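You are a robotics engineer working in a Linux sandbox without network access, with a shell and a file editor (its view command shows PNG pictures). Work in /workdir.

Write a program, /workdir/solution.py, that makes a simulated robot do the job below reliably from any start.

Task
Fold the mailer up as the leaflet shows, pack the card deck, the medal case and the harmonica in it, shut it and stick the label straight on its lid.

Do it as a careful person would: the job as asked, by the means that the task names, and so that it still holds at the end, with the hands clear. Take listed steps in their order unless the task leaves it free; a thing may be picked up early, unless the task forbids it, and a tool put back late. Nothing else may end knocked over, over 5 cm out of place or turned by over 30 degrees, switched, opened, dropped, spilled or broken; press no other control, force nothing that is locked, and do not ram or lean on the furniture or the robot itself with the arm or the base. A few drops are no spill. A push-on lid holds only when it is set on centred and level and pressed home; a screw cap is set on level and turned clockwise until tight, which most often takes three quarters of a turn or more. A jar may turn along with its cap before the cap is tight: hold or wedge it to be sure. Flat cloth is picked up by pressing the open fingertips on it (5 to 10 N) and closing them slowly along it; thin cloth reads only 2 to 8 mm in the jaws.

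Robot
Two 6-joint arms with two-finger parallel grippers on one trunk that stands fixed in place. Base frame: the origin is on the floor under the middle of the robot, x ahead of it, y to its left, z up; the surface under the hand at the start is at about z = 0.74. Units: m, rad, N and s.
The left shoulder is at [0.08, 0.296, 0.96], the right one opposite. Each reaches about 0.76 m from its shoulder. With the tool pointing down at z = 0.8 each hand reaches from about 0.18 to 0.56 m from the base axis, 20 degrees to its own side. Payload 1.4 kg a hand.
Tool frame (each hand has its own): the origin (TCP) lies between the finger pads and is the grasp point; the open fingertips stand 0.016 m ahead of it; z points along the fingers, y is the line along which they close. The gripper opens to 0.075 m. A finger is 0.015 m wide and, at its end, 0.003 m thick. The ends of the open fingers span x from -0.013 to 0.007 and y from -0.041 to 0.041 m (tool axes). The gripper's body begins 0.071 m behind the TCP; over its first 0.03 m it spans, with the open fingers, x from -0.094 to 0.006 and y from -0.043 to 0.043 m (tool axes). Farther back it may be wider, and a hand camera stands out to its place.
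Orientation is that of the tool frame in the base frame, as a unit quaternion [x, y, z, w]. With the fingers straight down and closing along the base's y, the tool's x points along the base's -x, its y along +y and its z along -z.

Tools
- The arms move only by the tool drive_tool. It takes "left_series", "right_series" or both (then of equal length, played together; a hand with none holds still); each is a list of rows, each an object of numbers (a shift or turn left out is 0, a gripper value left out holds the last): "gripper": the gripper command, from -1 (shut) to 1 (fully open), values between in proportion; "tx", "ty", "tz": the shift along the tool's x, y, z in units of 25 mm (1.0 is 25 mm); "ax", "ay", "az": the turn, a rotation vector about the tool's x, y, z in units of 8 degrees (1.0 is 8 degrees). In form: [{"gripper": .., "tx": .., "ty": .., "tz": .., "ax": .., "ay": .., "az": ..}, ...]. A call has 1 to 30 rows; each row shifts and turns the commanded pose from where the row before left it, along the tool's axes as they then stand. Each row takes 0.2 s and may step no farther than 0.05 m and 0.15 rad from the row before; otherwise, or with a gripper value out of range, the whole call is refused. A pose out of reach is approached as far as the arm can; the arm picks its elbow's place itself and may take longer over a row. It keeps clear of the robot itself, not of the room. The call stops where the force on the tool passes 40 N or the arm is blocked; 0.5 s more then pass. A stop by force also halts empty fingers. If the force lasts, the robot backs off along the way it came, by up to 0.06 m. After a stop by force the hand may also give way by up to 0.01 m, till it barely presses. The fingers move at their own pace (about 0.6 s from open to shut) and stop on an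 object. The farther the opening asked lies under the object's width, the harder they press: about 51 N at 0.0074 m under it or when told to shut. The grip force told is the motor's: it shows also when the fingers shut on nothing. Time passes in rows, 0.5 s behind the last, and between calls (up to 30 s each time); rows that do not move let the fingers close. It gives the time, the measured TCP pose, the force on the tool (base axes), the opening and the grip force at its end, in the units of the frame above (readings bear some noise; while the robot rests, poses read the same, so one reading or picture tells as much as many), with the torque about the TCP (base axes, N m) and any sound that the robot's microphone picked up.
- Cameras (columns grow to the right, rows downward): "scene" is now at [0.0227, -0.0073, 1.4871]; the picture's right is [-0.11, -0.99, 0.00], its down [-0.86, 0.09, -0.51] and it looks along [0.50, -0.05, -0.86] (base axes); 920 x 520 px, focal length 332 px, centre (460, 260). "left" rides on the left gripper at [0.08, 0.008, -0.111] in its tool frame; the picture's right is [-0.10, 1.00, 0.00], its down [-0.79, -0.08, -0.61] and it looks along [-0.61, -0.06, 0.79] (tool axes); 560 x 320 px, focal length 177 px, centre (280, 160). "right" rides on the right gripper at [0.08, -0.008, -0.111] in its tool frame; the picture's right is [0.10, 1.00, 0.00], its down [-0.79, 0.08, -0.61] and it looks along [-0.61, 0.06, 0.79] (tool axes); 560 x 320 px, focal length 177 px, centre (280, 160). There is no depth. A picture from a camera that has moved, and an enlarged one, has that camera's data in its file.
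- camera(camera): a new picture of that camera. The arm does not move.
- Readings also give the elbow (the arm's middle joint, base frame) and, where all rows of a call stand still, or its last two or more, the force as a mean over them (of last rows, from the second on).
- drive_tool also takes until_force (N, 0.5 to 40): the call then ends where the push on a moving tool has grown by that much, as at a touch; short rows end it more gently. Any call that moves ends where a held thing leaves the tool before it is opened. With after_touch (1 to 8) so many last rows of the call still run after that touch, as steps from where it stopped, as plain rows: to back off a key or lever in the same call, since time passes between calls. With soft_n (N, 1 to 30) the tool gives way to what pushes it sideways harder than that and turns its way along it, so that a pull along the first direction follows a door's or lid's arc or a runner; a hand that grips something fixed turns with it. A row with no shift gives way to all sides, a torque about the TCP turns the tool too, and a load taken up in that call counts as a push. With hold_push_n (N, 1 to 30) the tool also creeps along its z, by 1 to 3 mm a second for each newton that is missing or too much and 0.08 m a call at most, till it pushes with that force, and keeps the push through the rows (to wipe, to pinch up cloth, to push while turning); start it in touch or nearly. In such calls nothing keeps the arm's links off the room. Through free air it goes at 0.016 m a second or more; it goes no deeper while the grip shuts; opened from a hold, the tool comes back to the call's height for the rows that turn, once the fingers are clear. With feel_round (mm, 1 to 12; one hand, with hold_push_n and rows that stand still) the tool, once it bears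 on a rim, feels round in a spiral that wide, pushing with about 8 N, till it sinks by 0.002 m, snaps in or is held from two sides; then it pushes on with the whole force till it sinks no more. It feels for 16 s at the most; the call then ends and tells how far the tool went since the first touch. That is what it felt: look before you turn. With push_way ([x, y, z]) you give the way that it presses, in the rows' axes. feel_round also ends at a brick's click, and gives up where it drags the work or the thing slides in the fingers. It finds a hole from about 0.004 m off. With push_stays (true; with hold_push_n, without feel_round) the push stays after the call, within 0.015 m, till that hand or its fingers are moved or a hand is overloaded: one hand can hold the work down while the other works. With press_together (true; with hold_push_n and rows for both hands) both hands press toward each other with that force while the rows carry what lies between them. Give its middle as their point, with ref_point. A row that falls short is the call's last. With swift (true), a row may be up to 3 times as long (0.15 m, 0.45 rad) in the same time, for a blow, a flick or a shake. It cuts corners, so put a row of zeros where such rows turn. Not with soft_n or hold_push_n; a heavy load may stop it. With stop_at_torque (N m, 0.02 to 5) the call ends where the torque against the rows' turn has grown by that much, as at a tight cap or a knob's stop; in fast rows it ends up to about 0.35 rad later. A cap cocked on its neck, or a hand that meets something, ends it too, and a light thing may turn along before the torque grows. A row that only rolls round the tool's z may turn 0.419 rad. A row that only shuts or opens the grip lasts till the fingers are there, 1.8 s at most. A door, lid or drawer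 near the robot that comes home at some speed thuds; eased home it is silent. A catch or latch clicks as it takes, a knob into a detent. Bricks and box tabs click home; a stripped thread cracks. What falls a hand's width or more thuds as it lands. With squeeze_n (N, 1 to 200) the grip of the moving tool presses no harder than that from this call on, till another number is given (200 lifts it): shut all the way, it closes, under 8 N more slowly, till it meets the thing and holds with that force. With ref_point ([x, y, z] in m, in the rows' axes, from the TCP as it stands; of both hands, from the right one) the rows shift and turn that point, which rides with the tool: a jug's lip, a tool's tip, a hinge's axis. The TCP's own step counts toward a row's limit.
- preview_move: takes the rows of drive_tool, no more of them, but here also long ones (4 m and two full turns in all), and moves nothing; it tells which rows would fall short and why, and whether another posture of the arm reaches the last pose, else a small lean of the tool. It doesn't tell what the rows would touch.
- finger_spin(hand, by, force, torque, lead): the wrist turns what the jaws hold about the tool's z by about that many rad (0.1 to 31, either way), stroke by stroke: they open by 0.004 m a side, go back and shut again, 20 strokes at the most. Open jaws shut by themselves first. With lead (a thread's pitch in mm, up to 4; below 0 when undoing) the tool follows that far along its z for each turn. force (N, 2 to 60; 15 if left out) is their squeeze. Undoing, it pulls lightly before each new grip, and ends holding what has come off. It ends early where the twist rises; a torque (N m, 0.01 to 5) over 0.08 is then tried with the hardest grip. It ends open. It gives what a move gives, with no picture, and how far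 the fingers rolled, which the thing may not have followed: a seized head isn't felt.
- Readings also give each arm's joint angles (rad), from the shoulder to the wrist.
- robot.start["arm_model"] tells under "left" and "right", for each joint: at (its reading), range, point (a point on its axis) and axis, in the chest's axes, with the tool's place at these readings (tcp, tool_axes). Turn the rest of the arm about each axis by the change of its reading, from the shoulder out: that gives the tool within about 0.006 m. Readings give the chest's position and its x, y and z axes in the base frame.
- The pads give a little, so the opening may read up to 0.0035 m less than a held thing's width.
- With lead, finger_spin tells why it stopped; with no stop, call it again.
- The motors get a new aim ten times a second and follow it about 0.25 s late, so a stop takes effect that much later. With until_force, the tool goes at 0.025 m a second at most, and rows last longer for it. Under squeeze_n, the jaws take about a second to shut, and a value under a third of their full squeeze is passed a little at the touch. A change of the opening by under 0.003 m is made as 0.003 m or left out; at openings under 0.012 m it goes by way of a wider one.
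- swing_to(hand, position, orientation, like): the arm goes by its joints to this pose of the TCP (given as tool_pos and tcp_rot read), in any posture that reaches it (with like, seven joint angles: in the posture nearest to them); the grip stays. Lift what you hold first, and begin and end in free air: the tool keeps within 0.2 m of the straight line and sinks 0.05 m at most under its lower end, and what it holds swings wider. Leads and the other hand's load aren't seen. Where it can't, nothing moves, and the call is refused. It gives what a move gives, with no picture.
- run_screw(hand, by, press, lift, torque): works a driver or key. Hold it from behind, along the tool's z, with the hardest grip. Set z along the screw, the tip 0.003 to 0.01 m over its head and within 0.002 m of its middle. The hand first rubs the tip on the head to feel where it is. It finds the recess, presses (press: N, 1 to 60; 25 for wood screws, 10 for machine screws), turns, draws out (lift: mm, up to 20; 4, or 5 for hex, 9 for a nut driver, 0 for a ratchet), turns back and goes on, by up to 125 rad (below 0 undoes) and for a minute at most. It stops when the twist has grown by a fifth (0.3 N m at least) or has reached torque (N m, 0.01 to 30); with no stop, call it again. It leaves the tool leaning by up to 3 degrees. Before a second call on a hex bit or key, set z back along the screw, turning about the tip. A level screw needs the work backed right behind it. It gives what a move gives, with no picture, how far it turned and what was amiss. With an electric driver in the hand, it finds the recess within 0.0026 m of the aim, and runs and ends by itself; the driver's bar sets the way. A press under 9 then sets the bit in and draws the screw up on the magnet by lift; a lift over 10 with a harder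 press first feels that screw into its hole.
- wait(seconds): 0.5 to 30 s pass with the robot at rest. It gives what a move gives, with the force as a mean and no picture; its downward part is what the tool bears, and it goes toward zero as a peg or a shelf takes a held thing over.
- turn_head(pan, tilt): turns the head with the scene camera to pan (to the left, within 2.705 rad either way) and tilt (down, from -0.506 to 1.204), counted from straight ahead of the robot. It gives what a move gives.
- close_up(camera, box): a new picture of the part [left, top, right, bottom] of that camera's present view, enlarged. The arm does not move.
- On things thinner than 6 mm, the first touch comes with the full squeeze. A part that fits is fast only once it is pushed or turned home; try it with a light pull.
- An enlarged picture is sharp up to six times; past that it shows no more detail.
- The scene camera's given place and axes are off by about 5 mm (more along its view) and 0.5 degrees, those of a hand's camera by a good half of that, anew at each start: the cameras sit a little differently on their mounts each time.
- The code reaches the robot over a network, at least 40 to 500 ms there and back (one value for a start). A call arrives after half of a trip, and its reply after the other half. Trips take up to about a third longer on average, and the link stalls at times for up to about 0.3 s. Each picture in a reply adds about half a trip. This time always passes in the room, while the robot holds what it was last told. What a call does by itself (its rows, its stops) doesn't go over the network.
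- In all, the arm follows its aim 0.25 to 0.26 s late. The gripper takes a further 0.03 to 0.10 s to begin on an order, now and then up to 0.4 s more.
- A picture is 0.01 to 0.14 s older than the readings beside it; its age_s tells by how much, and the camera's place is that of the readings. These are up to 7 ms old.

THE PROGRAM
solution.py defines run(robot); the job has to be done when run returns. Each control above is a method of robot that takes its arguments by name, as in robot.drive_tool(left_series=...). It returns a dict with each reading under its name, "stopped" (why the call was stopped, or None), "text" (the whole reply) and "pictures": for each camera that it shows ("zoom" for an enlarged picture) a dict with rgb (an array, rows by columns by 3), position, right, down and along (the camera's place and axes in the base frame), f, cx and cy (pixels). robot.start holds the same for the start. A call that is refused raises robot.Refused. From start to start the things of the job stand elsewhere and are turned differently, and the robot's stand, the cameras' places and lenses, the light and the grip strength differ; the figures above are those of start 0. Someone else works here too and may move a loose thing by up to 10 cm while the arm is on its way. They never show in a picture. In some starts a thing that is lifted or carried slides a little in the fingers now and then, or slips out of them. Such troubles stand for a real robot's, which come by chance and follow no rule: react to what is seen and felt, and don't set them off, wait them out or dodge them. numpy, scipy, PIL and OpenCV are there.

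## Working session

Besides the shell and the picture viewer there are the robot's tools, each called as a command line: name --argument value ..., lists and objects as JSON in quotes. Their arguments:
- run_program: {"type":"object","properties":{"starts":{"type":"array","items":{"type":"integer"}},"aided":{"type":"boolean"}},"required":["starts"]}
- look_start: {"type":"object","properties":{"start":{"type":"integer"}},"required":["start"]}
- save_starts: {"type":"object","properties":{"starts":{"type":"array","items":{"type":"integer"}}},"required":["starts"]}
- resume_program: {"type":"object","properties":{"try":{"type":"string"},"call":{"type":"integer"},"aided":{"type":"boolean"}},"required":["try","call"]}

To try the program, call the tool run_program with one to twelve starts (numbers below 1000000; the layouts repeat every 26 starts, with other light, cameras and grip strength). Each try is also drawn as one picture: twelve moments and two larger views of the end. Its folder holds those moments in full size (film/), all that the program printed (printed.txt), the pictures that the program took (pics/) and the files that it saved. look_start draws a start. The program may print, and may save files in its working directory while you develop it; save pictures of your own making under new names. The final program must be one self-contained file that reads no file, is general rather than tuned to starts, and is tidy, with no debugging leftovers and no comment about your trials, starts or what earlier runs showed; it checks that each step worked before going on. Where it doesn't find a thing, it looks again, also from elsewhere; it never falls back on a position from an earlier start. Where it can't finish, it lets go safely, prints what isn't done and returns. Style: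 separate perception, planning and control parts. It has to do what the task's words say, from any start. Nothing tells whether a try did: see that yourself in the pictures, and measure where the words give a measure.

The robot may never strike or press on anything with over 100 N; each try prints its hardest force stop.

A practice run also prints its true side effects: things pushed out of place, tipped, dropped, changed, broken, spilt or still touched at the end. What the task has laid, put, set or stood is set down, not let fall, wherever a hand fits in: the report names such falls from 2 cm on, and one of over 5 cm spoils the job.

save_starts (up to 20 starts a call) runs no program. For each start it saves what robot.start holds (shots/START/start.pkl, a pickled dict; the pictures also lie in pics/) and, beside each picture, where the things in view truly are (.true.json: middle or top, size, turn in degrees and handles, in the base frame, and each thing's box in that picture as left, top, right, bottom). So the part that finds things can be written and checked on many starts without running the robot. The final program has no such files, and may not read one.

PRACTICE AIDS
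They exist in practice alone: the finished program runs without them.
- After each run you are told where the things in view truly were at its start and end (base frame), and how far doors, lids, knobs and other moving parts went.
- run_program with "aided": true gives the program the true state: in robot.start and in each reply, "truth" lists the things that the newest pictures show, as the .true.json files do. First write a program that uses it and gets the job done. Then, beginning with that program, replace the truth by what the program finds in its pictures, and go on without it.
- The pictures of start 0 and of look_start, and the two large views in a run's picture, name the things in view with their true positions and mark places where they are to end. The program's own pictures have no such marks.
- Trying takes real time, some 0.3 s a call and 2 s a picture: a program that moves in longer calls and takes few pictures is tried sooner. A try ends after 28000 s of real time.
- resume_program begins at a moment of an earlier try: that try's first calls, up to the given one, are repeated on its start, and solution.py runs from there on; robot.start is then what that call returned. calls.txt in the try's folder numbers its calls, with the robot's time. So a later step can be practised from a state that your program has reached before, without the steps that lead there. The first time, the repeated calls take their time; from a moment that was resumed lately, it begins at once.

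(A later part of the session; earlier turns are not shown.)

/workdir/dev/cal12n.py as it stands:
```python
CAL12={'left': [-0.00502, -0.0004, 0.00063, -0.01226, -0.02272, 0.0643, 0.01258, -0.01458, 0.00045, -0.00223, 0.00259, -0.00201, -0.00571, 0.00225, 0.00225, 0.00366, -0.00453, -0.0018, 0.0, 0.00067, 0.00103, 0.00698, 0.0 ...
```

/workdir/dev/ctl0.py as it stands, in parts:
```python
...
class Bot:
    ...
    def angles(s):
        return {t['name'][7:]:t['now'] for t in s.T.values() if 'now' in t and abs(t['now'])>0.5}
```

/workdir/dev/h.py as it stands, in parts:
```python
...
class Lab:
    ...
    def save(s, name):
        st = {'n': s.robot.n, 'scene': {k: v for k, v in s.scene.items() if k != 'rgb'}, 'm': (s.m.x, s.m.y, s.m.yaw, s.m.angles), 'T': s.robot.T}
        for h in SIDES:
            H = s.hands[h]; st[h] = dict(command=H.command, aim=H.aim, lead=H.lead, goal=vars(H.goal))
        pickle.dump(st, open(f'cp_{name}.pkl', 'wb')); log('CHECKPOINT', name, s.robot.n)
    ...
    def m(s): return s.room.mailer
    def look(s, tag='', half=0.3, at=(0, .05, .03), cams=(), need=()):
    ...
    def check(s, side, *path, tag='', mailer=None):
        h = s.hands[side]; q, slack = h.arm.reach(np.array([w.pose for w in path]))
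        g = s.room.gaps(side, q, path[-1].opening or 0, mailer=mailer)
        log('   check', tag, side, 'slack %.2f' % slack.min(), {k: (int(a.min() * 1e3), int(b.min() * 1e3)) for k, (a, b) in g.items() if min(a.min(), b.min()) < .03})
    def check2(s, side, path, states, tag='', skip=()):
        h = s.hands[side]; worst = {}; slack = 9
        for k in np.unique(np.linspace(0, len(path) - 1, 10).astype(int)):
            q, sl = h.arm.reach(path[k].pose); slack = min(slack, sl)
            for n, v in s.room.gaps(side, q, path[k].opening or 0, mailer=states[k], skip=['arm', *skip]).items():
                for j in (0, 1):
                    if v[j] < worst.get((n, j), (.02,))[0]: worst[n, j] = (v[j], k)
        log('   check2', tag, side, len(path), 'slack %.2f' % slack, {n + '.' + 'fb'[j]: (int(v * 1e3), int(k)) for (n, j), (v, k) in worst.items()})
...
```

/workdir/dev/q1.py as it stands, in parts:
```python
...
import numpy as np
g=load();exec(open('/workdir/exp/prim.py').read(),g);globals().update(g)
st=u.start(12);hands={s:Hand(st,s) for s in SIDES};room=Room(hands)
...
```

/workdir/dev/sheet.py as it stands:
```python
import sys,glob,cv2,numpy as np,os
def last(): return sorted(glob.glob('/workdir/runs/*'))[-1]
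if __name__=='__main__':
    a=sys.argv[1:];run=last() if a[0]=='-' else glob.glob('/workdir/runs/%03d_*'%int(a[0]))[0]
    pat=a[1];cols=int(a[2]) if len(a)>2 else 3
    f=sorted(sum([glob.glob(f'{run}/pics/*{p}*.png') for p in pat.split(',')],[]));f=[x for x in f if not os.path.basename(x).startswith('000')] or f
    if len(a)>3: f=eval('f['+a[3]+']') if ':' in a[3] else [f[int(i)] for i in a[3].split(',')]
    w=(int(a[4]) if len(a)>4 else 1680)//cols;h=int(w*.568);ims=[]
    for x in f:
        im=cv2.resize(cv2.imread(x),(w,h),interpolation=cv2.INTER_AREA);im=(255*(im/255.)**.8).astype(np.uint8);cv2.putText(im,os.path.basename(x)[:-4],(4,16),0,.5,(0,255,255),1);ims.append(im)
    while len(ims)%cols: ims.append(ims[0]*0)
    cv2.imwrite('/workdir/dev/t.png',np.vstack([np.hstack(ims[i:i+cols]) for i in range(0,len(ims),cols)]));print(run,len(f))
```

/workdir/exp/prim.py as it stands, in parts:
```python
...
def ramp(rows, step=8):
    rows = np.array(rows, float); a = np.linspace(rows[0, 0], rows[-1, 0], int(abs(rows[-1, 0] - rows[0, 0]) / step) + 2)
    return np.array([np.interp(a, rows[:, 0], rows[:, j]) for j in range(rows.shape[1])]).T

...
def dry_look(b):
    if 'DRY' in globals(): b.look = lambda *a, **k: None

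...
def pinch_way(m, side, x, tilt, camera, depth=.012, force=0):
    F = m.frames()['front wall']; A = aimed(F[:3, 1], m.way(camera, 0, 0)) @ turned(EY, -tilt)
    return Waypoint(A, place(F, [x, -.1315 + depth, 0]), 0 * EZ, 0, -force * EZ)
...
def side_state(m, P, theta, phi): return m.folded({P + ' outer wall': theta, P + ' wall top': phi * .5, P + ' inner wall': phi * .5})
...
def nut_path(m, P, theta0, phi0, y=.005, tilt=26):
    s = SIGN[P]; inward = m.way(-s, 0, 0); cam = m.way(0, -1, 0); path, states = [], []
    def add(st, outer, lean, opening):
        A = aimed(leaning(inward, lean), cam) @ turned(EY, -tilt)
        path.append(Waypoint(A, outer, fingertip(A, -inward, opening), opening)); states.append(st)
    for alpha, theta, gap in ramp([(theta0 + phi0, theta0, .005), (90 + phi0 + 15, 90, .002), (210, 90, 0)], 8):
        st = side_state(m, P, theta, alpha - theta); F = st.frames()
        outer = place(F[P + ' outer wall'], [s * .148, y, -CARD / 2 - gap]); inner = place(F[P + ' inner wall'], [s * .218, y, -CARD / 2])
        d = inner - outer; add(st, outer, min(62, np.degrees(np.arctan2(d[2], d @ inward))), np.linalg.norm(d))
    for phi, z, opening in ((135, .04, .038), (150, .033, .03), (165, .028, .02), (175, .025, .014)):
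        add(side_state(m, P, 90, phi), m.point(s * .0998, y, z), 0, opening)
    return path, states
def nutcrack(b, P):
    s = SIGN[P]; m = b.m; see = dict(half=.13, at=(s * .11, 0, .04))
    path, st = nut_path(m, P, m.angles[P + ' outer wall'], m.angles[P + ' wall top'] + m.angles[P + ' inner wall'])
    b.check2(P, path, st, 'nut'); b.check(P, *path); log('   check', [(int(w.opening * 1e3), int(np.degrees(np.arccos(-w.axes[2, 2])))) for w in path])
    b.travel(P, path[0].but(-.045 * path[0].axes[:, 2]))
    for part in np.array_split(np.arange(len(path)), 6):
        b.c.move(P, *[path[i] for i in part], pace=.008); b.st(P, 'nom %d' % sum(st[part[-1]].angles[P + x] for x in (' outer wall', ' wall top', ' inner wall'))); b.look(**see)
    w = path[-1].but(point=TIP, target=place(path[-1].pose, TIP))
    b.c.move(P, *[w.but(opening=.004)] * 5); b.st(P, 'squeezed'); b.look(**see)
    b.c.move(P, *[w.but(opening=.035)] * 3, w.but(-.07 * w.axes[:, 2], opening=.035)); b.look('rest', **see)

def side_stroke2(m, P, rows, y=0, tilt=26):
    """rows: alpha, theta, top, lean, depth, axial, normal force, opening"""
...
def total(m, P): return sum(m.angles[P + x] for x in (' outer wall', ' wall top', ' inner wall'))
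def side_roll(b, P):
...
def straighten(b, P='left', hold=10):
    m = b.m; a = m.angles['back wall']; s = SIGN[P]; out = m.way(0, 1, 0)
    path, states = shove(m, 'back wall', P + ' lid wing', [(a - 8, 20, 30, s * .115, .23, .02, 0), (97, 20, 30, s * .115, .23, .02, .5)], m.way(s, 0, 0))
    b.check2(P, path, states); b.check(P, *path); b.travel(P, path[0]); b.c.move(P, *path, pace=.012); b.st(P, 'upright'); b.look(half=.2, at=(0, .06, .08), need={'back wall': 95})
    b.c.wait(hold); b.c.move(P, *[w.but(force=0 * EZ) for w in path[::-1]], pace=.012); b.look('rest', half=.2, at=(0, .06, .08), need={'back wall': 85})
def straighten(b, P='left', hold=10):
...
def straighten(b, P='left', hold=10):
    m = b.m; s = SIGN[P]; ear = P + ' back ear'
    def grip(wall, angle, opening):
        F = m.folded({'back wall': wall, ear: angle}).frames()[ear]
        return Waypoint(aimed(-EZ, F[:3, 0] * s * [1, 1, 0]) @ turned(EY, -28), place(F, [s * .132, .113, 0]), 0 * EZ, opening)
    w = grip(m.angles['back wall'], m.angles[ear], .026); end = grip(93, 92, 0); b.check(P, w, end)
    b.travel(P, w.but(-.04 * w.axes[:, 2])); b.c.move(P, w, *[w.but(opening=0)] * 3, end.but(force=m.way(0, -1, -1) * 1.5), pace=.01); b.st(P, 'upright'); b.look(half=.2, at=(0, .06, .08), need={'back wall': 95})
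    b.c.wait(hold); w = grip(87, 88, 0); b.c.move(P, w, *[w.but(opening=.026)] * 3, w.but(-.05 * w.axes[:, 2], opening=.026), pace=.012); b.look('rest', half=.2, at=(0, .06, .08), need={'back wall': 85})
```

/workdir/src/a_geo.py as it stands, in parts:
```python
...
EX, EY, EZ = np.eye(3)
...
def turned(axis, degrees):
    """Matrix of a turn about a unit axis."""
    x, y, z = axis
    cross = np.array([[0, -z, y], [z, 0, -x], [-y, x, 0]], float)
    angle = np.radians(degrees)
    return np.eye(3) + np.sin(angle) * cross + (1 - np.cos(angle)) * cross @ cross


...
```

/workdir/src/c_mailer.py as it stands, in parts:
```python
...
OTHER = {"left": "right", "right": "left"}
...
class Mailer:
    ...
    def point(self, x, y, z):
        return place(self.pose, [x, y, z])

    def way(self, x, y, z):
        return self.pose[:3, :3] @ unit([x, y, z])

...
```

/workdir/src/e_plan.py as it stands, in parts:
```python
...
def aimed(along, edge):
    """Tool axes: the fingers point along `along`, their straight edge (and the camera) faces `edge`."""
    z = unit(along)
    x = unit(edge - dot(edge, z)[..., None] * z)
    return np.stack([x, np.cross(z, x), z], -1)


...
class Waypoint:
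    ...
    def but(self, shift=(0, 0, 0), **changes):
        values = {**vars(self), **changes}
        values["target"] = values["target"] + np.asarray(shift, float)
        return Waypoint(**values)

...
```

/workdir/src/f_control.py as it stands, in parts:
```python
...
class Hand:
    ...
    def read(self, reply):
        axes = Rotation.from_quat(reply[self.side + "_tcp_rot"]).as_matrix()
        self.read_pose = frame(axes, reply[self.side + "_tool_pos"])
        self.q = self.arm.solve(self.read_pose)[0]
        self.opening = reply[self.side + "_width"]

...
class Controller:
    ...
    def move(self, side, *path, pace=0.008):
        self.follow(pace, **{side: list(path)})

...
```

```bash
cd /workdir; python3 - <<'EOF'
s=open('exp/prim.py').read()
s=s.replace("aimed(-EZ, F[:3, 0] * s * [1, 1, 0]) @ turned(EY, -28)","aimed(-F[:3, 1], F[:3, 0] * s) @ turned(EY, -36)")
s=s.replace("w = grip(87, 88, 0)","w = grip(85, 88, 0)")
open('exp/prim.py','w').write(s)
EOF
cat > exp/side1.py <<'EOF'
def run(robot):
    b = Lab(robot, CAL12); c = b.c; dry_look(b)
    straighten(b); b.save('straight')
    if b.m.angles['back wall'] < 80 and 'DRY' not in globals(): return
    side_roll(b, 'left'); b.save('side')
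EOF
dev/mk prim+side1 12 38:held
```

```text
   check  left slack 0.84 {'mailer': (-10, 0)}
   check2 side left 69 slack 0.72 {'table.f': (0, 0), 'mailer.f': (0, 15)}
   check  left slack 0.72 {'table': (4, 68), 'mailer': (1, 30), 'arm': (67, 20)}
 rows 156
resume runs/038_start12 call 95
```

resume_program --try "038_start12" --call 95 --aided true

```text
start 12: the program ran to its end; ended at 387 s after 39 calls; force stops 0; side effects: keepsake box front is still touched; picture: runs/039_start12/film.png
truly, at the start (base frame, m): mailer middle [0.41, 0.033, 0.741], turned -87.0 degrees; card deck middle [0.47, 0.441, 0.748], turned -139.0 degrees; mailer inside top [0.414, 0.033, 0.743], turned -87.0 degrees; medal case middle [0.597, 0.334, 0.748], turned -174.0 degrees; harmonica middle [0.296, -0.266, 0.748], turned -151.0 degrees; label middle [0.524, -0.319, 0.815], turned -88.0 degrees; mailer left front ear middle [0.31, 0.15, 0.741], turned to -0.0 degrees (shut 90.0, open 0.0); mailer left wall top middle [0.402, 0.208, 0.741], turned to 0.0 degrees (shut 90.0, open 0.0); mailer left inner wall middle [0.4, 0.247, 0.741], turned to 0.0 degrees (shut 90.0, open 0.0); mailer left outer wall middle [0.403, 0.168, 0.741], turned to -0.0 degrees (shut 90.0, open 0.0); mailer right front ear middle [0.321, -0.093, 0.741], turned to -0.0 degrees (shut 90.0, open 0.0); mailer front wall middle [0.315, 0.029, 0.741], turned to -0.0 degrees (shut 90.0, open 0.0); mailer left back ear middle [0.498, 0.159, 0.741], turned to 0.0 degrees (shut 90.0, open 0.0); mailer right outer wall middle [0.416, -0.102, 0.741], turned to -0.0 degrees (shut 90.0, open 0.0); mailer right wall top middle [0.418, -0.142, 0.741], turned to 0.0 degrees (shut 90.0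, open 0.0); mailer back wall middle [0.505, 0.037, 0.741], turned to -0.0 degrees (shut 90.0, open 0.0)
truly, at the end (base frame, m): mailer middle [0.402, 0.047, 0.742], turned -89.0 degrees; mailer inside top [0.406, 0.047, 0.743], turned -89.0 degrees; medal case middle [0.597, 0.334, 0.748], turned -174.0 degrees; harmonica middle [0.296, -0.266, 0.748], turned -151.0 degrees; label middle [0.524, -0.319, 0.815], turned -88.0 degrees; mailer right front ear middle [0.343, -0.075, 0.777], turned to -0.8 degrees (shut 90.0, open 0.0); mailer front wall middle [0.341, 0.046, 0.778], turned to 87.2 degrees (shut 90.0, open 0.0); mailer left inner wall middle [0.4, 0.16, 0.822], turned to 53.6 degrees (shut 90.0, open 0.0); mailer lid middle [0.477, 0.049, 0.871], turned to 0.2 degrees (shut 90.0, open 0.0); mailer left front ear middle [0.366, 0.142, 0.778], turned to 89.5 degrees (shut 90.0, open 0.0); mailer left back ear middle [0.437, 0.146, 0.78], turned to 82.2 degrees (shut 90.0, open 0.0); mailer back wall middle [0.465, 0.048, 0.778], turned to 82.9 degrees (shut 90.0, open 0.0); mailer left lid wing middle [0.475, 0.163, 0.871], turned to 0.2 degrees (shut 90.0, open 0.0); mailer right outer wall middle [0.404, -0.088, 0.742], turned to 0.0 degrees (shut 90.0, open 0.0); mailer left wall top middle [0.399, 0.192, 0.801], turned to 47.0 degrees (shut 90.0, open 0.0); mailer left outer wall middle [0.4, 0.169, 0.77], turned to 50.3 degrees (shut 90.0, open 0.0)
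truly, parts that move: mailer left front ear turns from 90 (shut) to 0 (open) degrees: -0 at the start, -0 to 90.1 on the way, 89.5 at the end; mailer left wall top turns from 90 (shut) to 0 (open) degrees: 0 at the start, 0 to 81.1 on the way, 47 at the end; mailer left inner wall turns from 90 (shut) to 0 (open) degrees: 0 at the start, -1.6 to 92.3 on the way, 53.6 at the end; mailer left outer wall turns from 90 (shut) to 0 (open) degrees: -0 at the start, -0 to 90.3 on the way, 50.3 at the end; mailer right front ear turns from 90 (shut) to 0 (open) degrees: -0 at the start, -0.8 to -0 on the way, -0.8 at the end; mailer front wall turns from 90 (shut) to 0 (open) degrees: -0 at the start, -0 to 88.2 on the way, 87.2 at the end; mailer left back ear turns from 90 (shut) to 0 (open) degrees: 0 at the start, 0 to 92 on the way, 82.2 at the end; mailer right outer wall turns from 90 (shut) to 0 (open) degrees: -0 at the start, -0 to 0.1 on the way, 0 at the end
```

```bash
cd /workdir; dev/lg | cut -c1-210 | sed "s/'//g"
```

```text
/workdir/runs/039_start12
 97 upright    l at=[-92.   17.8  51.5] miss=[-1.7  1.5  0.5] F=[-0.1 -1.  -1.1] Fr=[ 0.6 -1.8 -3.4] w=2.2
  LOOK 98  0.402 0.037 -90.0 tilt 0 {FW: 88.0, BW: 88.7, LFE: 89.5, LBE: 92.0, RBE?: -4.5}
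  LOOK 101 rest 0.402 0.037 -90.0 tilt 0 {FW: 88.1, BW: 82.1, LFE: 89.5, LBE: 82.2, RBE?: -4.5}
CHECKPOINT straight 101
104 push       l at=[-246.4   -1.7   -1.5] miss=[-2.3  1.7 -0.7] F=[ 4.7  0.5 -2.3] Fr=[ 4.4  1.6 -4.2] w=48.5
105 lift       l at=[-196.    -4.4   83.8] miss=[-10.5   4.4   0.7] F=[-0.7 -1.1  2.6] Fr=[1.1 0.1 1. ] w=48.0
  LOOK 106 part 0.402 0.037 -90.0 tilt 0 {FW: 88.1, BW: 81.4, LID: 1.5, LFE: 89.5, LBE: 82.2, LWT: 2.1, LIW: -1.6, RBE?: -4.5}
109 push       l at=[-249.3   -3.6   -1.7] miss=[ 0.6  3.6 -0.2] F=[ 5.2  1.3 -3.7] Fr=[ 4.2  1.4 -5.6] w=48.5
110 lift       l at=[-205.4   -3.6   80.5] miss=[-2.   3.6  2.5] F=[ 1.6 -0.5  1.3] Fr=[ 1.4 -1.5 -1.5] w=48.2
  LOOK 111 part 0.402 0.037 -90.0 tilt 0 {FW: 88.1, BW: 81.4, LID: 1.5, LFE: 89.5, LBE: 82.2, LOW: 24.3, LWT: 18.1, LIW: 13.0, RBE?: -4.5}
112 nom 120    l at=[-78.4  -1.5 104.8] miss=[-4.8  1.5  0.2] F=[ 1.4 -1.1  0.4] Fr=[ 3.1  0.6 -0.6] w=48.2
  LOOK 113  0.402 0.037 -90.0 tilt 0 {FW: 88.1, BW: 80.6, LFE: 90.0, LBE: 90.1, LOW: 90.3, LWT: 19.2, LIW: 11.1, RBE?: -4.5}
114 nom 155    l at=[-65.1  -1.7  90. ] miss=[-3.6  1.7  2.4] F=[ 0.4 -1.  -1.3] Fr=[ 1.2  0.7 -4.7] w=48.0
  LOOK 115  0.402 0.037 -90.0 tilt 0 {FW: 88.1, BW: 80.8, LFE: 90.1, LBE: 90.3, LOW: 90.3, LWT: 49.7, LIW: 12.4, RBE?: -4.5}
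116 nom 188    l at=[-65.4  -1.7  66.7] miss=[2.5 1.7 5. ] F=[-1.  -1.1 -2.1] Fr=[-1.5 -1.2 -4.3] w=48.0
  LOOK 117  0.402 0.037 -90.0 tilt 0 {FW: 88.1, BW: 81.8, LFE: 90.1, LBE: 89.2, LOW: 88.4, LWT: 75.0, LIW: 31.4, RBE?: -4.5}
CHECKPOINT flat 118
119 nom 205    l at=[-66.1  -1.8  60.7] miss=[1.6 1.8 2.9] F=[-1.3 -0.8 -3.1] Fr=[-2.  -2.  -3.6] w=39.6
  LOOK 120  0.402 0.037 -90.0 tilt 0 {FW: 88.1, BW: 82.0, LFE: 90.0, LBE: 89.1, LOW: 87.7, LWT: 81.1, LIW: 36.0, RBE?: -4.5}
121 nom 230    l at=[-70.7  -1.9  47.5] miss=[1.1 1.9 4.9] F=[-2.6 -1.2 -1.1] Fr=[-3.5 -3.  -1.6] w=19.7
  LOOK 122  0.402 0.037 -90.0 tilt 0 {FW: 88.1, BW: 82.2, LFE: 90.0, LBE: 89.2, LOW: 88.4, LWT: 80.7, LIW: 58.1, RBE?: -4.5}
123 nom 245    l at=[-78.7  -3.1  38.7] miss=[5.  3.1 4. ] F=[-2.8 -0.9 -1.7] Fr=[-1.4  0.5 -2.7] w=11.5
  LOOK 124  0.402 0.037 -90.0 tilt 0 {FW: 88.1, BW: 82.4, LFE: 90.0, LBE: 89.3, LOW: 88.9, LWT: 79.9, LIW: 77.4, RBE?: -4.5}
125 nom 258    l at=[-85.2  -4.   33.5] miss=[6.1 4.  1.8] F=[-3.7  0.1 -3.3] Fr=[-2.  -0.5 -3.6] w=8.4
  LOOK 126  0.402 0.037 -90.0 tilt 0 {FW: 88.1, BW: 82.6, LFE: 89.5, LBE: 89.4, LOW: 89.2, LWT: 79.7, LIW: 89.6, RBE?: -4.5}
127 nom 271    l at=[-87.3  -4.7  30.5] miss=[-2.6  4.7 -3. ] F=[-6.8  1.5 -4.8] Fr=[-5.5  2.3 -5.8] w=3.6
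  LOOK 128  0.402 0.038 -90.0 tilt 0 {FW: 88.1, BW: 82.7, LFE: 89.5, LBE: 89.4, LOW: 89.2, LWT: 79.1, LIW: 90.6, RBE?: -4.5}
129 force      l at=[-87.4  -4.7  29.6] miss=[-1.5  4.7 -2.1] F=[-9.7  1.4 -8.2] Fr=[-8.3  0.6 -7.7] w=3.6
  LOOK 130  0.402 0.038 -90.0 tilt 0 {FW: 88.1, BW: 82.8, LFE: 89.5, LBE: 89.4, LOW: 89.2, LWT: 79.0, LIW: 90.7, RBE?: -4.5}
131 force      l at=[-96.7  -7.4  26.3] miss=[7.8 7.4 1.2] F=[-11.4   0.5  -7.9] Fr=[-11.5   1.7  -9.9] w=3.4
  LOOK 132  0.402 0.047 -89.0 tilt 0 {FW: 87.3, BW: 82.9, LFE: 89.5, LBE: 89.4, LOW: 89.2, LWT: 78.0, LIW: 92.3, RBE?: -4.5}
132            r at=[ 67.4 -61.9  58.6] miss=[ 4.5 -1.4  1.8] F=[  2.8  -0.9 -11.5] Fr=[  2.7   0.3 -12.4] w=2.6
  LOOK 134 rest 0.402 0.047 -89.0 tilt 0 {FW: 87.2, BW: 82.9, LFE: 89.5, LBE: 82.2, LOW: 50.3, LWT: 47.0, LIW: 53.6, RBE?: -4.5}
CHECKPOINT side 134
```

```bash
cd /workdir; cat > exp/side2.py <<'EOF'
def run(robot):
    b = Lab(robot, CAL12); c = b.c; dry_look(b); P = 'left'; s = -1; m = b.m; out = m.way(s, 0, 0); see = dict(half=.13, at=(s * .11, 0, .04))
    rows = [(188, 90, 86, 20, .042, 0, 5, .048), (205, 90, 88, 10, .04, -1, 5, .04), (230, 90, 85, -5, .025, -1, 4, .016), (248, 90, 80, -12, .016, 0, 3.5, .008), (256, 90, 76, -15, .016, 1.5, 5, .004), (270, 90, 76, -18, .016, 2, 6, .004)]
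    path, st = side_stroke2(m, P, rows); b.check2(P, path, st, 'side'); b.check(P, *path); A = np.array([total(x, P) for x in st]); n = 0
    for upto in (245, 258, 271):
        k = np.sum(A <= upto); b.c.move(P, *path[n:k], pace=.012); n = k; b.st(P, 'nom %d' % upto); b.look(**see)
    w = path[-1]
    for f, d in ((8, -2), (8, 3), (8, 8)):
        b.c.move(P, w.but(force=out * f - EZ * d)); b.st(P, 'force'); b.look(**see)
    b.st(OTHER[P]); w = w.but(force=0 * EZ)
    b.c.move(P, w, w.but(-out * .02), w.but(-out * .03 + .07 * EZ), pace=.012); b.look('rest', **see); b.save('side')
EOF
dev/mk prim+side2 12 39:flat
```

```text
   check2 side left 22 slack 0.95 {'mailer.f': (0, 21), 'table.f': (19, 21)}
   check  left slack 0.95 {'table': (19, 81), 'mailer': (-9, 24), 'arm': (56, 17)}
 rows 43
resume runs/039_start12 call 118
```

resume_program --try "039_start12" --call 118 --aided true

```text
start 12: the program ran to its end; ended at 387 s after 14 calls; force stops 0; side effects: keepsake box front is still touched; picture: runs/040_start12/film.png
truly, at the start (base frame, m): mailer middle [0.41, 0.033, 0.741], turned -87.0 degrees; card deck middle [0.47, 0.441, 0.748], turned -139.0 degrees; mailer inside top [0.414, 0.033, 0.743], turned -87.0 degrees; medal case middle [0.597, 0.334, 0.748], turned -174.0 degrees; harmonica middle [0.296, -0.266, 0.748], turned -151.0 degrees; label middle [0.524, -0.319, 0.815], turned -88.0 degrees; mailer left front ear middle [0.31, 0.15, 0.741], turned to -0.0 degrees (shut 90.0, open 0.0); mailer left wall top middle [0.402, 0.208, 0.741], turned to 0.0 degrees (shut 90.0, open 0.0); mailer left inner wall middle [0.4, 0.247, 0.741], turned to 0.0 degrees (shut 90.0, open 0.0); mailer left outer wall middle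 [0.403, 0.168, 0.741], turned to -0.0 degrees (shut 90.0, open 0.0); mailer right front ear middle [0.321, -0.093, 0.741], turned to -0.0 degrees (shut 90.0, open 0.0); mailer front wall middle [0.315, 0.029, 0.741], turned to -0.0 degrees (shut 90.0, open 0.0); mailer left back ear middle [0.498, 0.159, 0.741], turned to 0.0 degrees (shut 90.0, open 0.0); mailer right outer wall middle [0.416, -0.102, 0.741], turned to -0.0 degrees (shut 90.0, open 0.0); mailer right wall top middle [0.418, -0.142, 0.741], turned to 0.0 degrees (shut 90.0, open 0.0); mailer back wall middle [0.505, 0.037, 0.741], turned to -0.0 degrees (shut 90.0, open 0.0)
truly, at the end (base frame, m): mailer middle [0.403, 0.045, 0.742], turned -89.0 degrees; mailer inside top [0.407, 0.045, 0.743], turned -89.0 degrees; medal case middle [0.597, 0.334, 0.748], turned -174.0 degrees; harmonica middle [0.296, -0.266, 0.748], turned -151.0 degrees; label middle [0.524, -0.319, 0.815], turned -88.0 degrees; mailer right front ear middle [0.343, -0.077, 0.777], turned to -0.8 degrees (shut 90.0, open 0.0); mailer front wall middle [0.342, 0.044, 0.778], turned to 87.1 degrees (shut 90.0, open 0.0); mailer left inner wall middle [0.402, 0.156, 0.82], turned to 58.6 degrees (shut 90.0, open 0.0); mailer left front ear middle [0.368, 0.14, 0.778], turned to 89.5 degrees (shut 90.0, open 0.0); mailer lid middle [0.478, 0.046, 0.871], turned to 0.4 degrees (shut 90.0, open 0.0); mailer left back ear middle [0.44, 0.144, 0.78], turned to 82.2 degrees (shut 90.0, open 0.0); mailer back wall middle [0.467, 0.046, 0.778], turned to 82.6 degrees (shut 90.0, open 0.0); mailer left outer wall middle [0.402, 0.167, 0.77], turned to 50.6 degrees (shut 90.0, open 0.0); mailer left lid wing middle [0.477, 0.16, 0.871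], turned to 0.2 degrees (shut 90.0, open 0.0); mailer left wall top middle [0.402, 0.189, 0.801], turned to 46.4 degrees (shut 90.0, open 0.0); mailer right outer wall middle [0.404, -0.09, 0.742], turned to 0.0 degrees (shut 90.0, open 0.0)
truly, parts that move: mailer left front ear turns from 90 (shut) to 0 (open) degrees: -0 at the start, -0 to 90.1 on the way, 89.5 at the end; mailer left wall top turns from 90 (shut) to 0 (open) degrees: 0 at the start, 0 to 78.8 on the way, 46.4 at the end; mailer left inner wall turns from 90 (shut) to 0 (open) degrees: 0 at the start, -1.6 to 99.8 on the way, 58.6 at the end; mailer left outer wall turns from 90 (shut) to 0 (open) degrees: -0 at the start, -0 to 90.3 on the way, 50.6 at the end; mailer right front ear turns from 90 (shut) to 0 (open) degrees: -0 at the start, -0.8 to -0 on the way, -0.8 at the end; mailer front wall turns from 90 (shut) to 0 (open) degrees: -0 at the start, -0 to 88.1 on the way, 87.1 at the end; mailer left back ear turns from 90 (shut) to 0 (open) degrees: 0 at the start, 0 to 92 on the way, 82.2 at the end; mailer right outer wall turns from 90 (shut) to 0 (open) degrees: -0 at the start, -0 to 0.1 on the way, 0 at the end
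```

```bash
cd /workdir; dev/lg | cut -c1-210 | sed "s/'//g"
```

```text
/workdir/runs/040_start12
119 nom 245    l at=[-76.7  -3.5  27.6] miss=[10.3  3.5  1. ] F=[-1.8 -0.1 -1.6] Fr=[-2.  -2.7 -1.1] w=12.0
  LOOK 120  0.402 0.037 -90.0 tilt 0 {FW: 88.1, BW: 82.3, LFE: 90.0, LBE: 89.3, LOW: 89.0, LWT: 78.7, LIW: 83.8, RBE?: -4.5}
121 nom 258    l at=[-84.9  -3.9  23.5] miss=[ 9.4  3.9 -1. ] F=[-3.9  0.5 -0.4] Fr=[-2.6 -0.6 -0.8] w=4.3
  LOOK 122  0.402 0.038 -90.0 tilt 0 {FW: 88.0, BW: 82.6, LFE: 89.5, LBE: 89.4, LOW: 89.3, LWT: 77.6, LIW: 92.8, RBE?: -4.5}
123 nom 271    l at=[-89.9  -3.9  24. ] miss=[ 0.8  3.9 -3.8] F=[-7.   2.1 -1.1] Fr=[-8.4 -1.8 -0.2] w=3.8
  LOOK 124  0.403 0.042 -90.0 tilt 0 {FW: 87.7, BW: 82.7, LFE: 89.5, LBE: 89.4, LOW: 89.3, LWT: 76.1, LIW: 95.2, RBE?: -4.5}
125 force      l at=[-91.4  -5.5  24.4] miss=[ 6.3  4.5 -4.2] F=[-8.1  1.7 -1.2] Fr=[-9.  -1.1  0.5] w=3.8
  LOOK 126  0.403 0.045 -89.0 tilt 0 {FW: 87.2, BW: 82.7, LFE: 89.5, LBE: 89.4, LOW: 89.4, LWT: 73.4, LIW: 99.5, RBE?: -4.5}
127 force      l at=[-88.2  -4.3  22.3] miss=[ 6.1  4.7 -2.1] F=[-8.1  1.3 -5. ] Fr=[-6.5  1.9 -5.7] w=4.1
  LOOK 128  0.403 0.045 -89.0 tilt 0 {FW: 87.2, BW: 82.7, LFE: 89.5, LBE: 89.4, LOW: 89.4, LWT: 73.3, LIW: 99.7, RBE?: -4.5}
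129 force      l at=[-86.9  -5.   15.1] miss=[4.8 5.4 5. ] F=[-7.8 -0.6 -5.4] Fr=[-6.8 -1.3 -6.7] w=4.1
  LOOK 130  0.403 0.045 -89.0 tilt 0 {FW: 87.2, BW: 82.7, LFE: 89.5, LBE: 89.4, LOW: 89.4, LWT: 73.2, LIW: 99.8, RBE?: -4.5}
130            r at=[ 66.9 -62.1  58.8] miss=[ 3.  -2.3  1.7] F=[  2.2  -0.9 -12.1] Fr=[  0.3   0.9 -14.5] w=2.4
  LOOK 132 rest 0.403 0.045 -89.0 tilt 0 {FW: 87.1, BW: 82.6, LFE: 89.5, LBE: 82.2, LOW: 50.6, LWT: 46.4, LIW: 58.6, RBE?: -4.5}
CHECKPOINT side 132
```

```bash
cd /workdir; python3 - <<'EOF'
s=open('exp/prim.py').read()
s=s.replace("""for phi, z, opening in ((135, .04, .038), (150, .033, .03), (165, .028, .02), (175, .025, .014)):
        add(side_state(m, P, 90, phi), m.point(s * .0998, y, z), 0, opening)""","""for phi, z in ((130, .046), (140, .038), (150, .03), (158, .022), (165, .018)):
        d = np.radians(180 - phi); add(side_state(m, P, 90, phi), m.point(s * .0998, y, z), 0, .0084 + (.074 - z) * np.tan(d) + .0015 / np.cos(d))""")
s=s.replace("ramp([(theta0 + phi0, theta0, .005), (90 + phi0 + 15, 90, .002), (210, 90, 0)], 8)","ramp([(theta0 + phi0, theta0, .005), (min(205, 90 + phi0 + 15), 90, .002), (210, 90, 0)], 8)")
s=s.replace("    b.c.move(P, *[w.but(opening=.035)] * 3, w.but(-.07","    b.c.move(P, *[w.but(opening=.013)] * 3); b.st(P, 'loose'); b.look(**see)\n    b.c.move(P, *[w.but(opening=.035)] * 3, w.but(-.07")
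open('exp/prim.py','w').write(s)
EOF
cat > exp/side2.py <<'EOF'
def run(robot):
    b = Lab(robot, CAL12); c = b.c; dry_look(b)
    c.move('right', pinch_way(b.m, 'right', .062, 42, 1, force=10))
    nutcrack(b, 'left'); b.save('side')
EOF
dev/mk prim+side2 12 40:side
```

```text
   check2 nut left 13 slack 0.61 {'mailer.f': (-3, 9), 'table.f': (17, 12)}
   check  left slack 0.61 {'table': (17, 64), 'mailer': (-10, 3)}
   check [(54, 62), (53, 56), (52, 50), (51, 45), (49, 39), (48, 34), (47, 30), (43, 28), (44, 25), (40, 25), (35, 25), (31, 25), (24, 25)]
 rows 80
resume runs/040_start12 call 132
```

resume_program --try "040_start12" --call 132 --aided true

```text
start 12: the program ran to its end; ended at 412 s after 20 calls; force stops 0; side effects: keepsake box front is still touched; picture: runs/041_start12/film.png
truly, at the start (base frame, m): mailer middle [0.41, 0.033, 0.741], turned -87.0 degrees; card deck middle [0.47, 0.441, 0.748], turned -139.0 degrees; mailer inside top [0.414, 0.033, 0.743], turned -87.0 degrees; medal case middle [0.597, 0.334, 0.748], turned -174.0 degrees; harmonica middle [0.296, -0.266, 0.748], turned -151.0 degrees; label middle [0.524, -0.319, 0.815], turned -88.0 degrees; mailer left front ear middle [0.31, 0.15, 0.741], turned to -0.0 degrees (shut 90.0, open 0.0); mailer left wall top middle [0.402, 0.208, 0.741], turned to 0.0 degrees (shut 90.0, open 0.0); mailer left inner wall middle [0.4, 0.247, 0.741], turned to 0.0 degrees (shut 90.0, open 0.0); mailer left outer wall middle [0.403, 0.168, 0.741], turned to -0.0 degrees (shut 90.0, open 0.0); mailer right front ear middle [0.321, -0.093, 0.741], turned to -0.0 degrees (shut 90.0, open 0.0); mailer front wall middle [0.315, 0.029, 0.741], turned to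 -0.0 degrees (shut 90.0, open 0.0); mailer left back ear middle [0.498, 0.159, 0.741], turned to 0.0 degrees (shut 90.0, open 0.0); mailer right outer wall middle [0.416, -0.102, 0.741], turned to -0.0 degrees (shut 90.0, open 0.0); mailer right wall top middle [0.418, -0.142, 0.741], turned to 0.0 degrees (shut 90.0, open 0.0); mailer back wall middle [0.505, 0.037, 0.741], turned to -0.0 degrees (shut 90.0, open 0.0)
truly, at the end (base frame, m): mailer middle [0.404, 0.044, 0.741], turned -90.0 degrees; card deck middle [0.47, 0.441, 0.748], turned -139.0 degrees; mailer inside top [0.408, 0.044, 0.743], turned -90.0 degrees; medal case middle [0.597, 0.334, 0.748], turned -174.0 degrees; harmonica middle [0.296, -0.266, 0.748], turned -151.0 degrees; label middle [0.524, -0.319, 0.815], turned -88.0 degrees; mailer left front ear middle [0.37, 0.139, 0.778], turned to 90.7 degrees (shut 90.0, open 0.0); mailer right front ear middle [0.343, -0.077, 0.777], turned to -0.8 degrees (shut 90.0, open 0.0); mailer front wall middle [0.343, 0.044, 0.778], turned to 87.1 degrees (shut 90.0, open 0.0); mailer left inner wall middle [0.404, 0.196, 0.8], turned to 58.1 degrees (shut 90.0, open 0.0); mailer left back ear middle [0.444, 0.143, 0.781], turned to 82.2 degrees (shut 90.0, open 0.0); mailer left outer wall middle [0.404, 0.178, 0.753], turned to 17.7 degrees (shut 90.0, open 0.0); mailer right outer wall middle [0.404, -0.091, 0.742], turned to 0.2 degrees (shut 90.0, open 0.0); mailer left wall top middle [0.404, 0.214, 0.767], turned to 46.0 degrees (shut 90.0, open 0.0); mailer left lid wing middle [0.488, 0.159, 0.869], turned to 0.2 degrees (shut 90.0, open 0.0); mailer right wall top middle [0.404, -0.13, 0.742], turned to -0.2 degrees (shut 90.0, open 0.0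)
truly, parts that move: mailer left front ear turns from 90 (shut) to 0 (open) degrees: -0 at the start, -0 to 100.9 on the way, 90.7 at the end; mailer left wall top turns from 90 (shut) to 0 (open) degrees: 0 at the start, 0 to 78.8 on the way, 46 at the end; mailer left inner wall turns from 90 (shut) to 0 (open) degrees: 0 at the start, 0 to 99.8 on the way, 58.1 at the end; mailer left outer wall turns from 90 (shut) to 0 (open) degrees: -0 at the start, -0 to 89.4 on the way, 17.7 at the end; mailer right front ear turns from 90 (shut) to 0 (open) degrees: -0 at the start, -0.8 to -0 on the way, -0.8 at the end; mailer front wall turns from 90 (shut) to 0 (open) degrees: -0 at the start, -0 to 88.1 on the way, 87.1 at the end; mailer left back ear turns from 90 (shut) to 0 (open) degrees: 0 at the start, 0 to 99.5 on the way, 82.2 at the end; mailer right outer wall turns from 90 (shut) to 0 (open) degrees: -0 at the start, -0 to 0.2 on the way, 0.2 at the end
```

```bash
cd /workdir; dev/lg | cut -c1-210 | sed "s/'//g"
```

```text
/workdir/runs/041_start12
135 nom 171    l at=[-126.     6.5   42. ] miss=[ 0.2 -1.5 -0.2] F=[-0.6 -1.   0.1] Fr=[0.7 0.5 0.5] w=51.1
  LOOK 136  0.404 0.044 -90.0 tilt 0 {FW: 87.1, BW: 82.1, LID: -2.3, LFE: 90.0, LBE: 90.0, LOW: 17.4, LWT: 65.7, LIW: 83.7, RBE?: -4.5}
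137 nom 186    l at=[-117.4    3.7   47.2] miss=[ 1.  -1.8 -0.3] F=[-1.1 -1.8  2.8] Fr=[1.  0.2 0.1] w=51.1
  LOOK 138  0.404 0.044 -90.0 tilt 0 {FW: 87.1, BW: 81.1, LFE: 91.4, LBE: 91.1, LOW: 19.4, LWT: 64.2, LIW: 82.0, RBE?: -4.5}
139 nom 202    l at=[-108.4    3.7   50.9] miss=[ 3.5 -1.5 -1.3] F=[ 0.7 -0.2 -0.5] Fr=[ 1.4  1.8 -0.8] w=48.2
  LOOK 140  0.404 0.044 -90.0 tilt 0 {FW: 87.1, BW: 81.1, LFE: 95.1, LBE: 94.1, LOW: 22.0, LWT: 63.1, LIW: 80.5, RBE?: -4.5}
141 nom 220    l at=[-104.8    4.1   47.6] miss=[ 3.9 -1.9 -1.6] F=[ 0.7 -1.   1.1] Fr=[ 1.9  1.8 -0.6] w=45.4
  LOOK 142  0.404 0.044 -90.0 tilt 0 {FW: 87.1, BW: 81.1, LFE: 98.5, LBE: 96.9, LOW: 22.3, LWT: 63.8, LIW: 83.2, RBE?: -4.5}
143 nom 240    l at=[-102.4    4.7   31.3] miss=[ 1.5 -2.5 -1.3] F=[ 0.4 -0.1 -1.7] Fr=[ 0.1  0.5 -3.5] w=35.5
  LOOK 144  0.404 0.044 -90.0 tilt 0 {FW: 87.1, BW: 81.1, LFE: 100.9, LBE: 99.5, LOW: 20.7, LWT: 70.0, LIW: 92.1, RBE?: -4.5}
145 nom 255    l at=[-98.6   5.1  20.2] miss=[-2.2 -2.9 -2.2] F=[-0.1  0.4 -2.6] Fr=[-0.4 -0.3 -1.3] w=25.4
  LOOK 146  0.404 0.044 -90.0 tilt 0 {FW: 87.1, BW: 81.1, LFE: 98.2, LBE: 97.6, LOW: 20.4, LWT: 73.3, LIW: 98.3, RBE?: -4.5}
147 squeezed   l at=[-87.    3.8  19. ] miss=[-1.4 -1.3 -1. ] F=[-0.1 -0.2 -0.9] Fr=[ 0.6  0.2 -0.4] w=4.8
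  LOOK 148  0.404 0.044 -90.0 tilt 0 {FW: 87.1, BW: 81.1, LFE: 98.3, LBE: 98.0, LOW: 20.3, LWT: 63.5, LIW: 87.4, RBE?: -4.5}
149 loose      l at=[-86.5   3.7  18.7] miss=[-1.9 -1.2 -0.7] F=[-0.2  0.2 -1.4] Fr=[ 0.   1.5 -1.4] w=12.7
  LOOK 150  0.404 0.044 -90.0 tilt 0 {FW: 87.1, BW: 81.1, LFE: 94.4, LBE: 94.2, LOW: 15.7, LWT: 63.5, LIW: 87.3, RBE?: -4.5}
  LOOK 152 rest 0.404 0.044 -90.0 tilt 0 {FW: 87.1, BW: 79.5, LID: -1.5, LFE: 90.7, LBE: 82.2, LOW: 17.7, LWT: 46.0, LIW: 58.1, RBE?: -4.5}
CHECKPOINT side 152
```

```bash
cd /workdir; python3 dev/sheet.py - zoom 3 0,2,8 1400; ls runs/041*/film
```

```text
/workdir/runs/041_start12 3
00_359s.png
01_359s.png
02_380s.png
03_380s.png
04_380s.png
05_380s.png
06_401s.png
07_401s.png
08_401s.png
09_401s.png
10_412s.png
11_412s.png
```

View /workdir/dev/t.png

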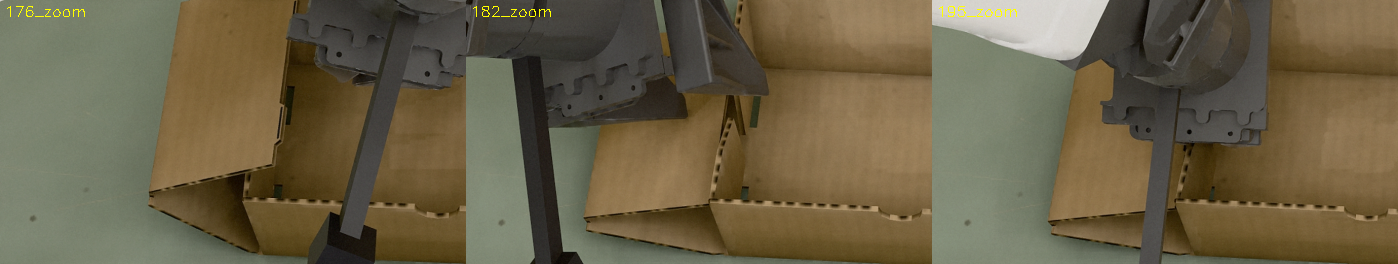

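```bash
cd /workdir; cat > exp/side2.py <<'EOF'
def run(robot):
    b = Lab(robot, CAL12); c = b.c; dry_look(b)
    c.move('right', pinch_way(b.m, 'right', .062, 42, 1, force=10))
    c.move('left', b.hands['left'].goal.but(.06 * EZ), pace=.02)
    nutcrack(b, 'left'); b.save('side')
EOF
dev/mk prim+side2 -12 40:side
```

```text
resume runs/040_start12 call 132
```

resume_program --try "040_start12" --call 132 --aided true

```text
start 12: the program ran to its end; ended at 426 s after 21 calls; force stops 0; side effects: keepsake box front is still touched; keepsake box left inner is still touched; picture: runs/042_start12/film.png
truly, at the start (base frame, m): mailer middle [0.41, 0.033, 0.741], turned -87.0 degrees; card deck middle [0.47, 0.441, 0.748], turned -139.0 degrees; mailer inside top [0.414, 0.033, 0.743], turned -87.0 degrees; medal case middle [0.597, 0.334, 0.748], turned -174.0 degrees; harmonica middle [0.296, -0.266, 0.748], turned -151.0 degrees; label middle [0.524, -0.319, 0.815], turned -88.0 degrees; mailer left front ear middle [0.31, 0.15, 0.741], turned to -0.0 degrees (shut 90.0, open 0.0); mailer left wall top middle [0.402, 0.208, 0.741], turned to 0.0 degrees (shut 90.0, open 0.0); mailer left inner wall middle [0.4, 0.247, 0.741], turned to 0.0 degrees (shut 90.0, open 0.0); mailer left outer wall middle [0.403, 0.168, 0.741], turned to -0.0 degrees (shut 90.0, open 0.0); mailer right front ear middle [0.321, -0.093, 0.741], turned to -0.0 degrees (shut 90.0, open 0.0); mailer front wall middle [0.315, 0.029, 0.741], turned to -0.0 degrees (shut 90.0, open 0.0); mailer left back ear middle [0.498, 0.159, 0.741], turned to 0.0 degrees (shut 90.0, open 0.0); mailer right outer wall middle [0.416, -0.102, 0.741], turned to -0.0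 degrees (shut 90.0, open 0.0); mailer right wall top middle [0.418, -0.142, 0.741], turned to 0.0 degrees (shut 90.0, open 0.0); mailer back wall middle [0.505, 0.037, 0.741], turned to -0.0 degrees (shut 90.0, open 0.0)
truly, at the end (base frame, m): mailer middle [0.417, 0.039, 0.742], turned -91.0 degrees; card deck middle [0.47, 0.441, 0.748], turned -139.0 degrees; mailer inside top [0.421, 0.039, 0.743], turned -91.0 degrees; medal case middle [0.597, 0.334, 0.748], turned -174.0 degrees; harmonica middle [0.296, -0.266, 0.748], turned -151.0 degrees; label middle [0.524, -0.319, 0.815], turned -88.0 degrees; mailer left inner wall middle [0.418, 0.122, 0.82], turned to 78.9 degrees (shut 90.0, open 0.0); mailer left wall top middle [0.418, 0.159, 0.815], turned to 25.1 degrees (shut 90.0, open 0.0); mailer left front ear middle [0.382, 0.135, 0.779], turned to 88.6 degrees (shut 90.0, open 0.0); mailer right front ear middle [0.353, -0.082, 0.776], turned to -0.8 degrees (shut 90.0, open 0.0); mailer front wall middle [0.355, 0.04, 0.778], turned to 84.8 degrees (shut 90.0, open 0.0); mailer left outer wall middle [0.418, 0.148, 0.777], turned to 72.6 degrees (shut 90.0, open 0.0); mailer left back ear middle [0.455, 0.135, 0.779], turned to 86.4 degrees (shut 90.0, open 0.0); mailer right outer wall middle [0.415, -0.096, 0.742], turned to 0.3 degrees (shut 90.0, open 0.0); mailer left lid wing middle [0.494, 0.152, 0.871], turned to -1.4 degrees (shut 90.0, open 0.0); mailer right wall top middle [0.415, -0.136, 0.742], turned to -0.2 degrees (shut 90.0, open 0.0)
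truly, parts that move: mailer left front ear turns from 90 (shut) to 0 (open) degrees: -0 at the start, -0 to 100.9 on the way, 88.6 at the end; mailer left wall top turns from 90 (shut) to 0 (open) degrees: 0 at the start, -4.6 to 49.9 on the way, 25.1 at the end; mailer left inner wall turns from 90 (shut) to 0 (open) degrees: 0 at the start, 0 to 117.5 on the way, 78.9 at the end; mailer left outer wall turns from 90 (shut) to 0 (open) degrees: -0 at the start, -0 to 91.2 on the way, 72.6 at the end; mailer right front ear turns from 90 (shut) to 0 (open) degrees: -0 at the start, -0.8 to -0 on the way, -0.8 at the end; mailer front wall turns from 90 (shut) to 0 (open) degrees: -0 at the start, -0 to 87.2 on the way, 84.8 at the end; mailer left back ear turns from 90 (shut) to 0 (open) degrees: 0 at the start, 0 to 139.8 on the way, 86.4 at the end; mailer right outer wall turns from 90 (shut) to 0 (open) degrees: -0 at the start, -0 to 0.3 on the way, 0.3 at the end
```

```bash
cd /workdir; dev/lg | cut -c1-210 | sed "s/'//g"
```

```text
/workdir/runs/042_start12
136 nom 171    l at=[-125.8    5.7   40.9] miss=[ 0.  -0.7  0.8] F=[-0.9 -1.   0.5] Fr=[-0.   3.2 -0.3] w=51.1
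  LOOK 137  0.403 0.045 -89.0 tilt 0 {FW: 87.2, BW: 82.2, LFE: 89.5, LBE: 82.9, LOW: 59.0, LWT: 49.9, LIW: 62.5, RBE?: -4.5}
138 nom 186    l at=[-114.2    5.5   47.8] miss=[-1.1 -0.5 -0.9] F=[-1.7 -1.7  2.4] Fr=[ 1.8  0.5 -0.3] w=51.4
  LOOK 139  0.403 0.045 -89.0 tilt 0 {FW: 87.2, BW: 83.7, LFE: 89.5, LBE: 111.9, LOW: 72.0, LWT: 49.1, LIW: 62.6, RBE?: -4.5}
140 nom 202    l at=[-105.7    5.    53.9] miss=[ 1.9  0.  -4.4] F=[ 0.3  0.9 -2.4] Fr=[ 4.3  3.7 -6.4] w=48.5
  LOOK 141  0.403 0.045 -90.0 tilt 0 {FW: 87.1, BW: 91.5, LID: -2.0, LFE: 89.5, LBE: 139.6, LOW: 82.4, LWT: 42.4, LIW: 69.0, RBE?: -4.5}
142 nom 220    l at=[-102.4    4.6   66.6] miss=[  2.5  -1.3 -20.6] F=[  0.3   4.8 -10.5] Fr=[  5.9   6.4 -15.4] w=45.4
  LOOK 143  0.404 0.044 -90.0 tilt 0 {FW: 87.0, BW: 91.6, LID: -2.9, LFE: 89.5, LBE: 139.8, LLW: -2.2, LOW: 85.3, LWT: 16.8, LIW: 94.8, RBE?: -4.5}
144 nom 240    l at=[-95.2  16.5  66.1] miss=[ -5.7 -14.2 -36.1] F=[  0.5   8.1 -19.5] Fr=[  5.8   7.2 -20.8] w=39.4
  LOOK 145  0.413 0.04 -92.0 tilt 0 {FW: 85.9, BW: 91.6, LID: -2.6, LFE: 89.5, LBE: 139.3, LLW: -2.5, LOW: 87.2, LWT: 2.4, LIW: 108.4, RBE?: -4.5}
146 nom 255    l at=[-90.7  17.5  66.3] miss=[-13.8 -27.9 -48.3] F=[  0.4   9.8 -23.2] Fr=[  6.3   6.  -24.3] w=32.4
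  LOOK 147  0.423 0.034 -94.0 tilt 0 {FW: 84.5, BW: 91.3, LID: -2.6, LFE: 89.5, LBE: 138.9, LLW: -2.7, LOW: 88.1, LWT: -1.8, LIW: 112.2, RBE?: -4.5}
148 squeezed   l at=[-83.6   5.   66.5] miss=[-13.4 -28.3 -48.5] F=[  1.3   9.5 -23.1] Fr=[  5.2   9.7 -24.7] w=26.4
  LOOK 149  0.423 0.034 -94.0 tilt 0 {FW: 84.5, BW: 91.3, LID: -2.6, LFE: 97.3, LBE: 136.0, LLW: -2.9, LOW: 90.9, LWT: -4.6, LIW: 115.4, RBE?: -4.5}
150 loose      l at=[-84.3   5.2  66.5] miss=[-12.7 -28.5 -48.5] F=[  1.5   9.7 -23.5] Fr=[  5.6  10.2 -24.9] w=24.0
  LOOK 151  0.423 0.034 -94.0 tilt 0 {FW: 84.5, BW: 91.2, LID: -2.4, LFE: 100.9, LBE: 129.0, LLW: -2.9, LOW: 91.2, LWT: -4.4, LIW: 117.5, RBE?: -4.5}
  LOOK 153 rest 0.417 0.039 -91.0 tilt 0 {FW: 84.8, BW: 84.6, LID: -3.2, LFE: 88.6, LBE: 86.4, LLW: -1.4, LOW: 72.7, LWT: 25.1, LIW: 78.9, RBE?: -4.5}
CHECKPOINT side 153
```

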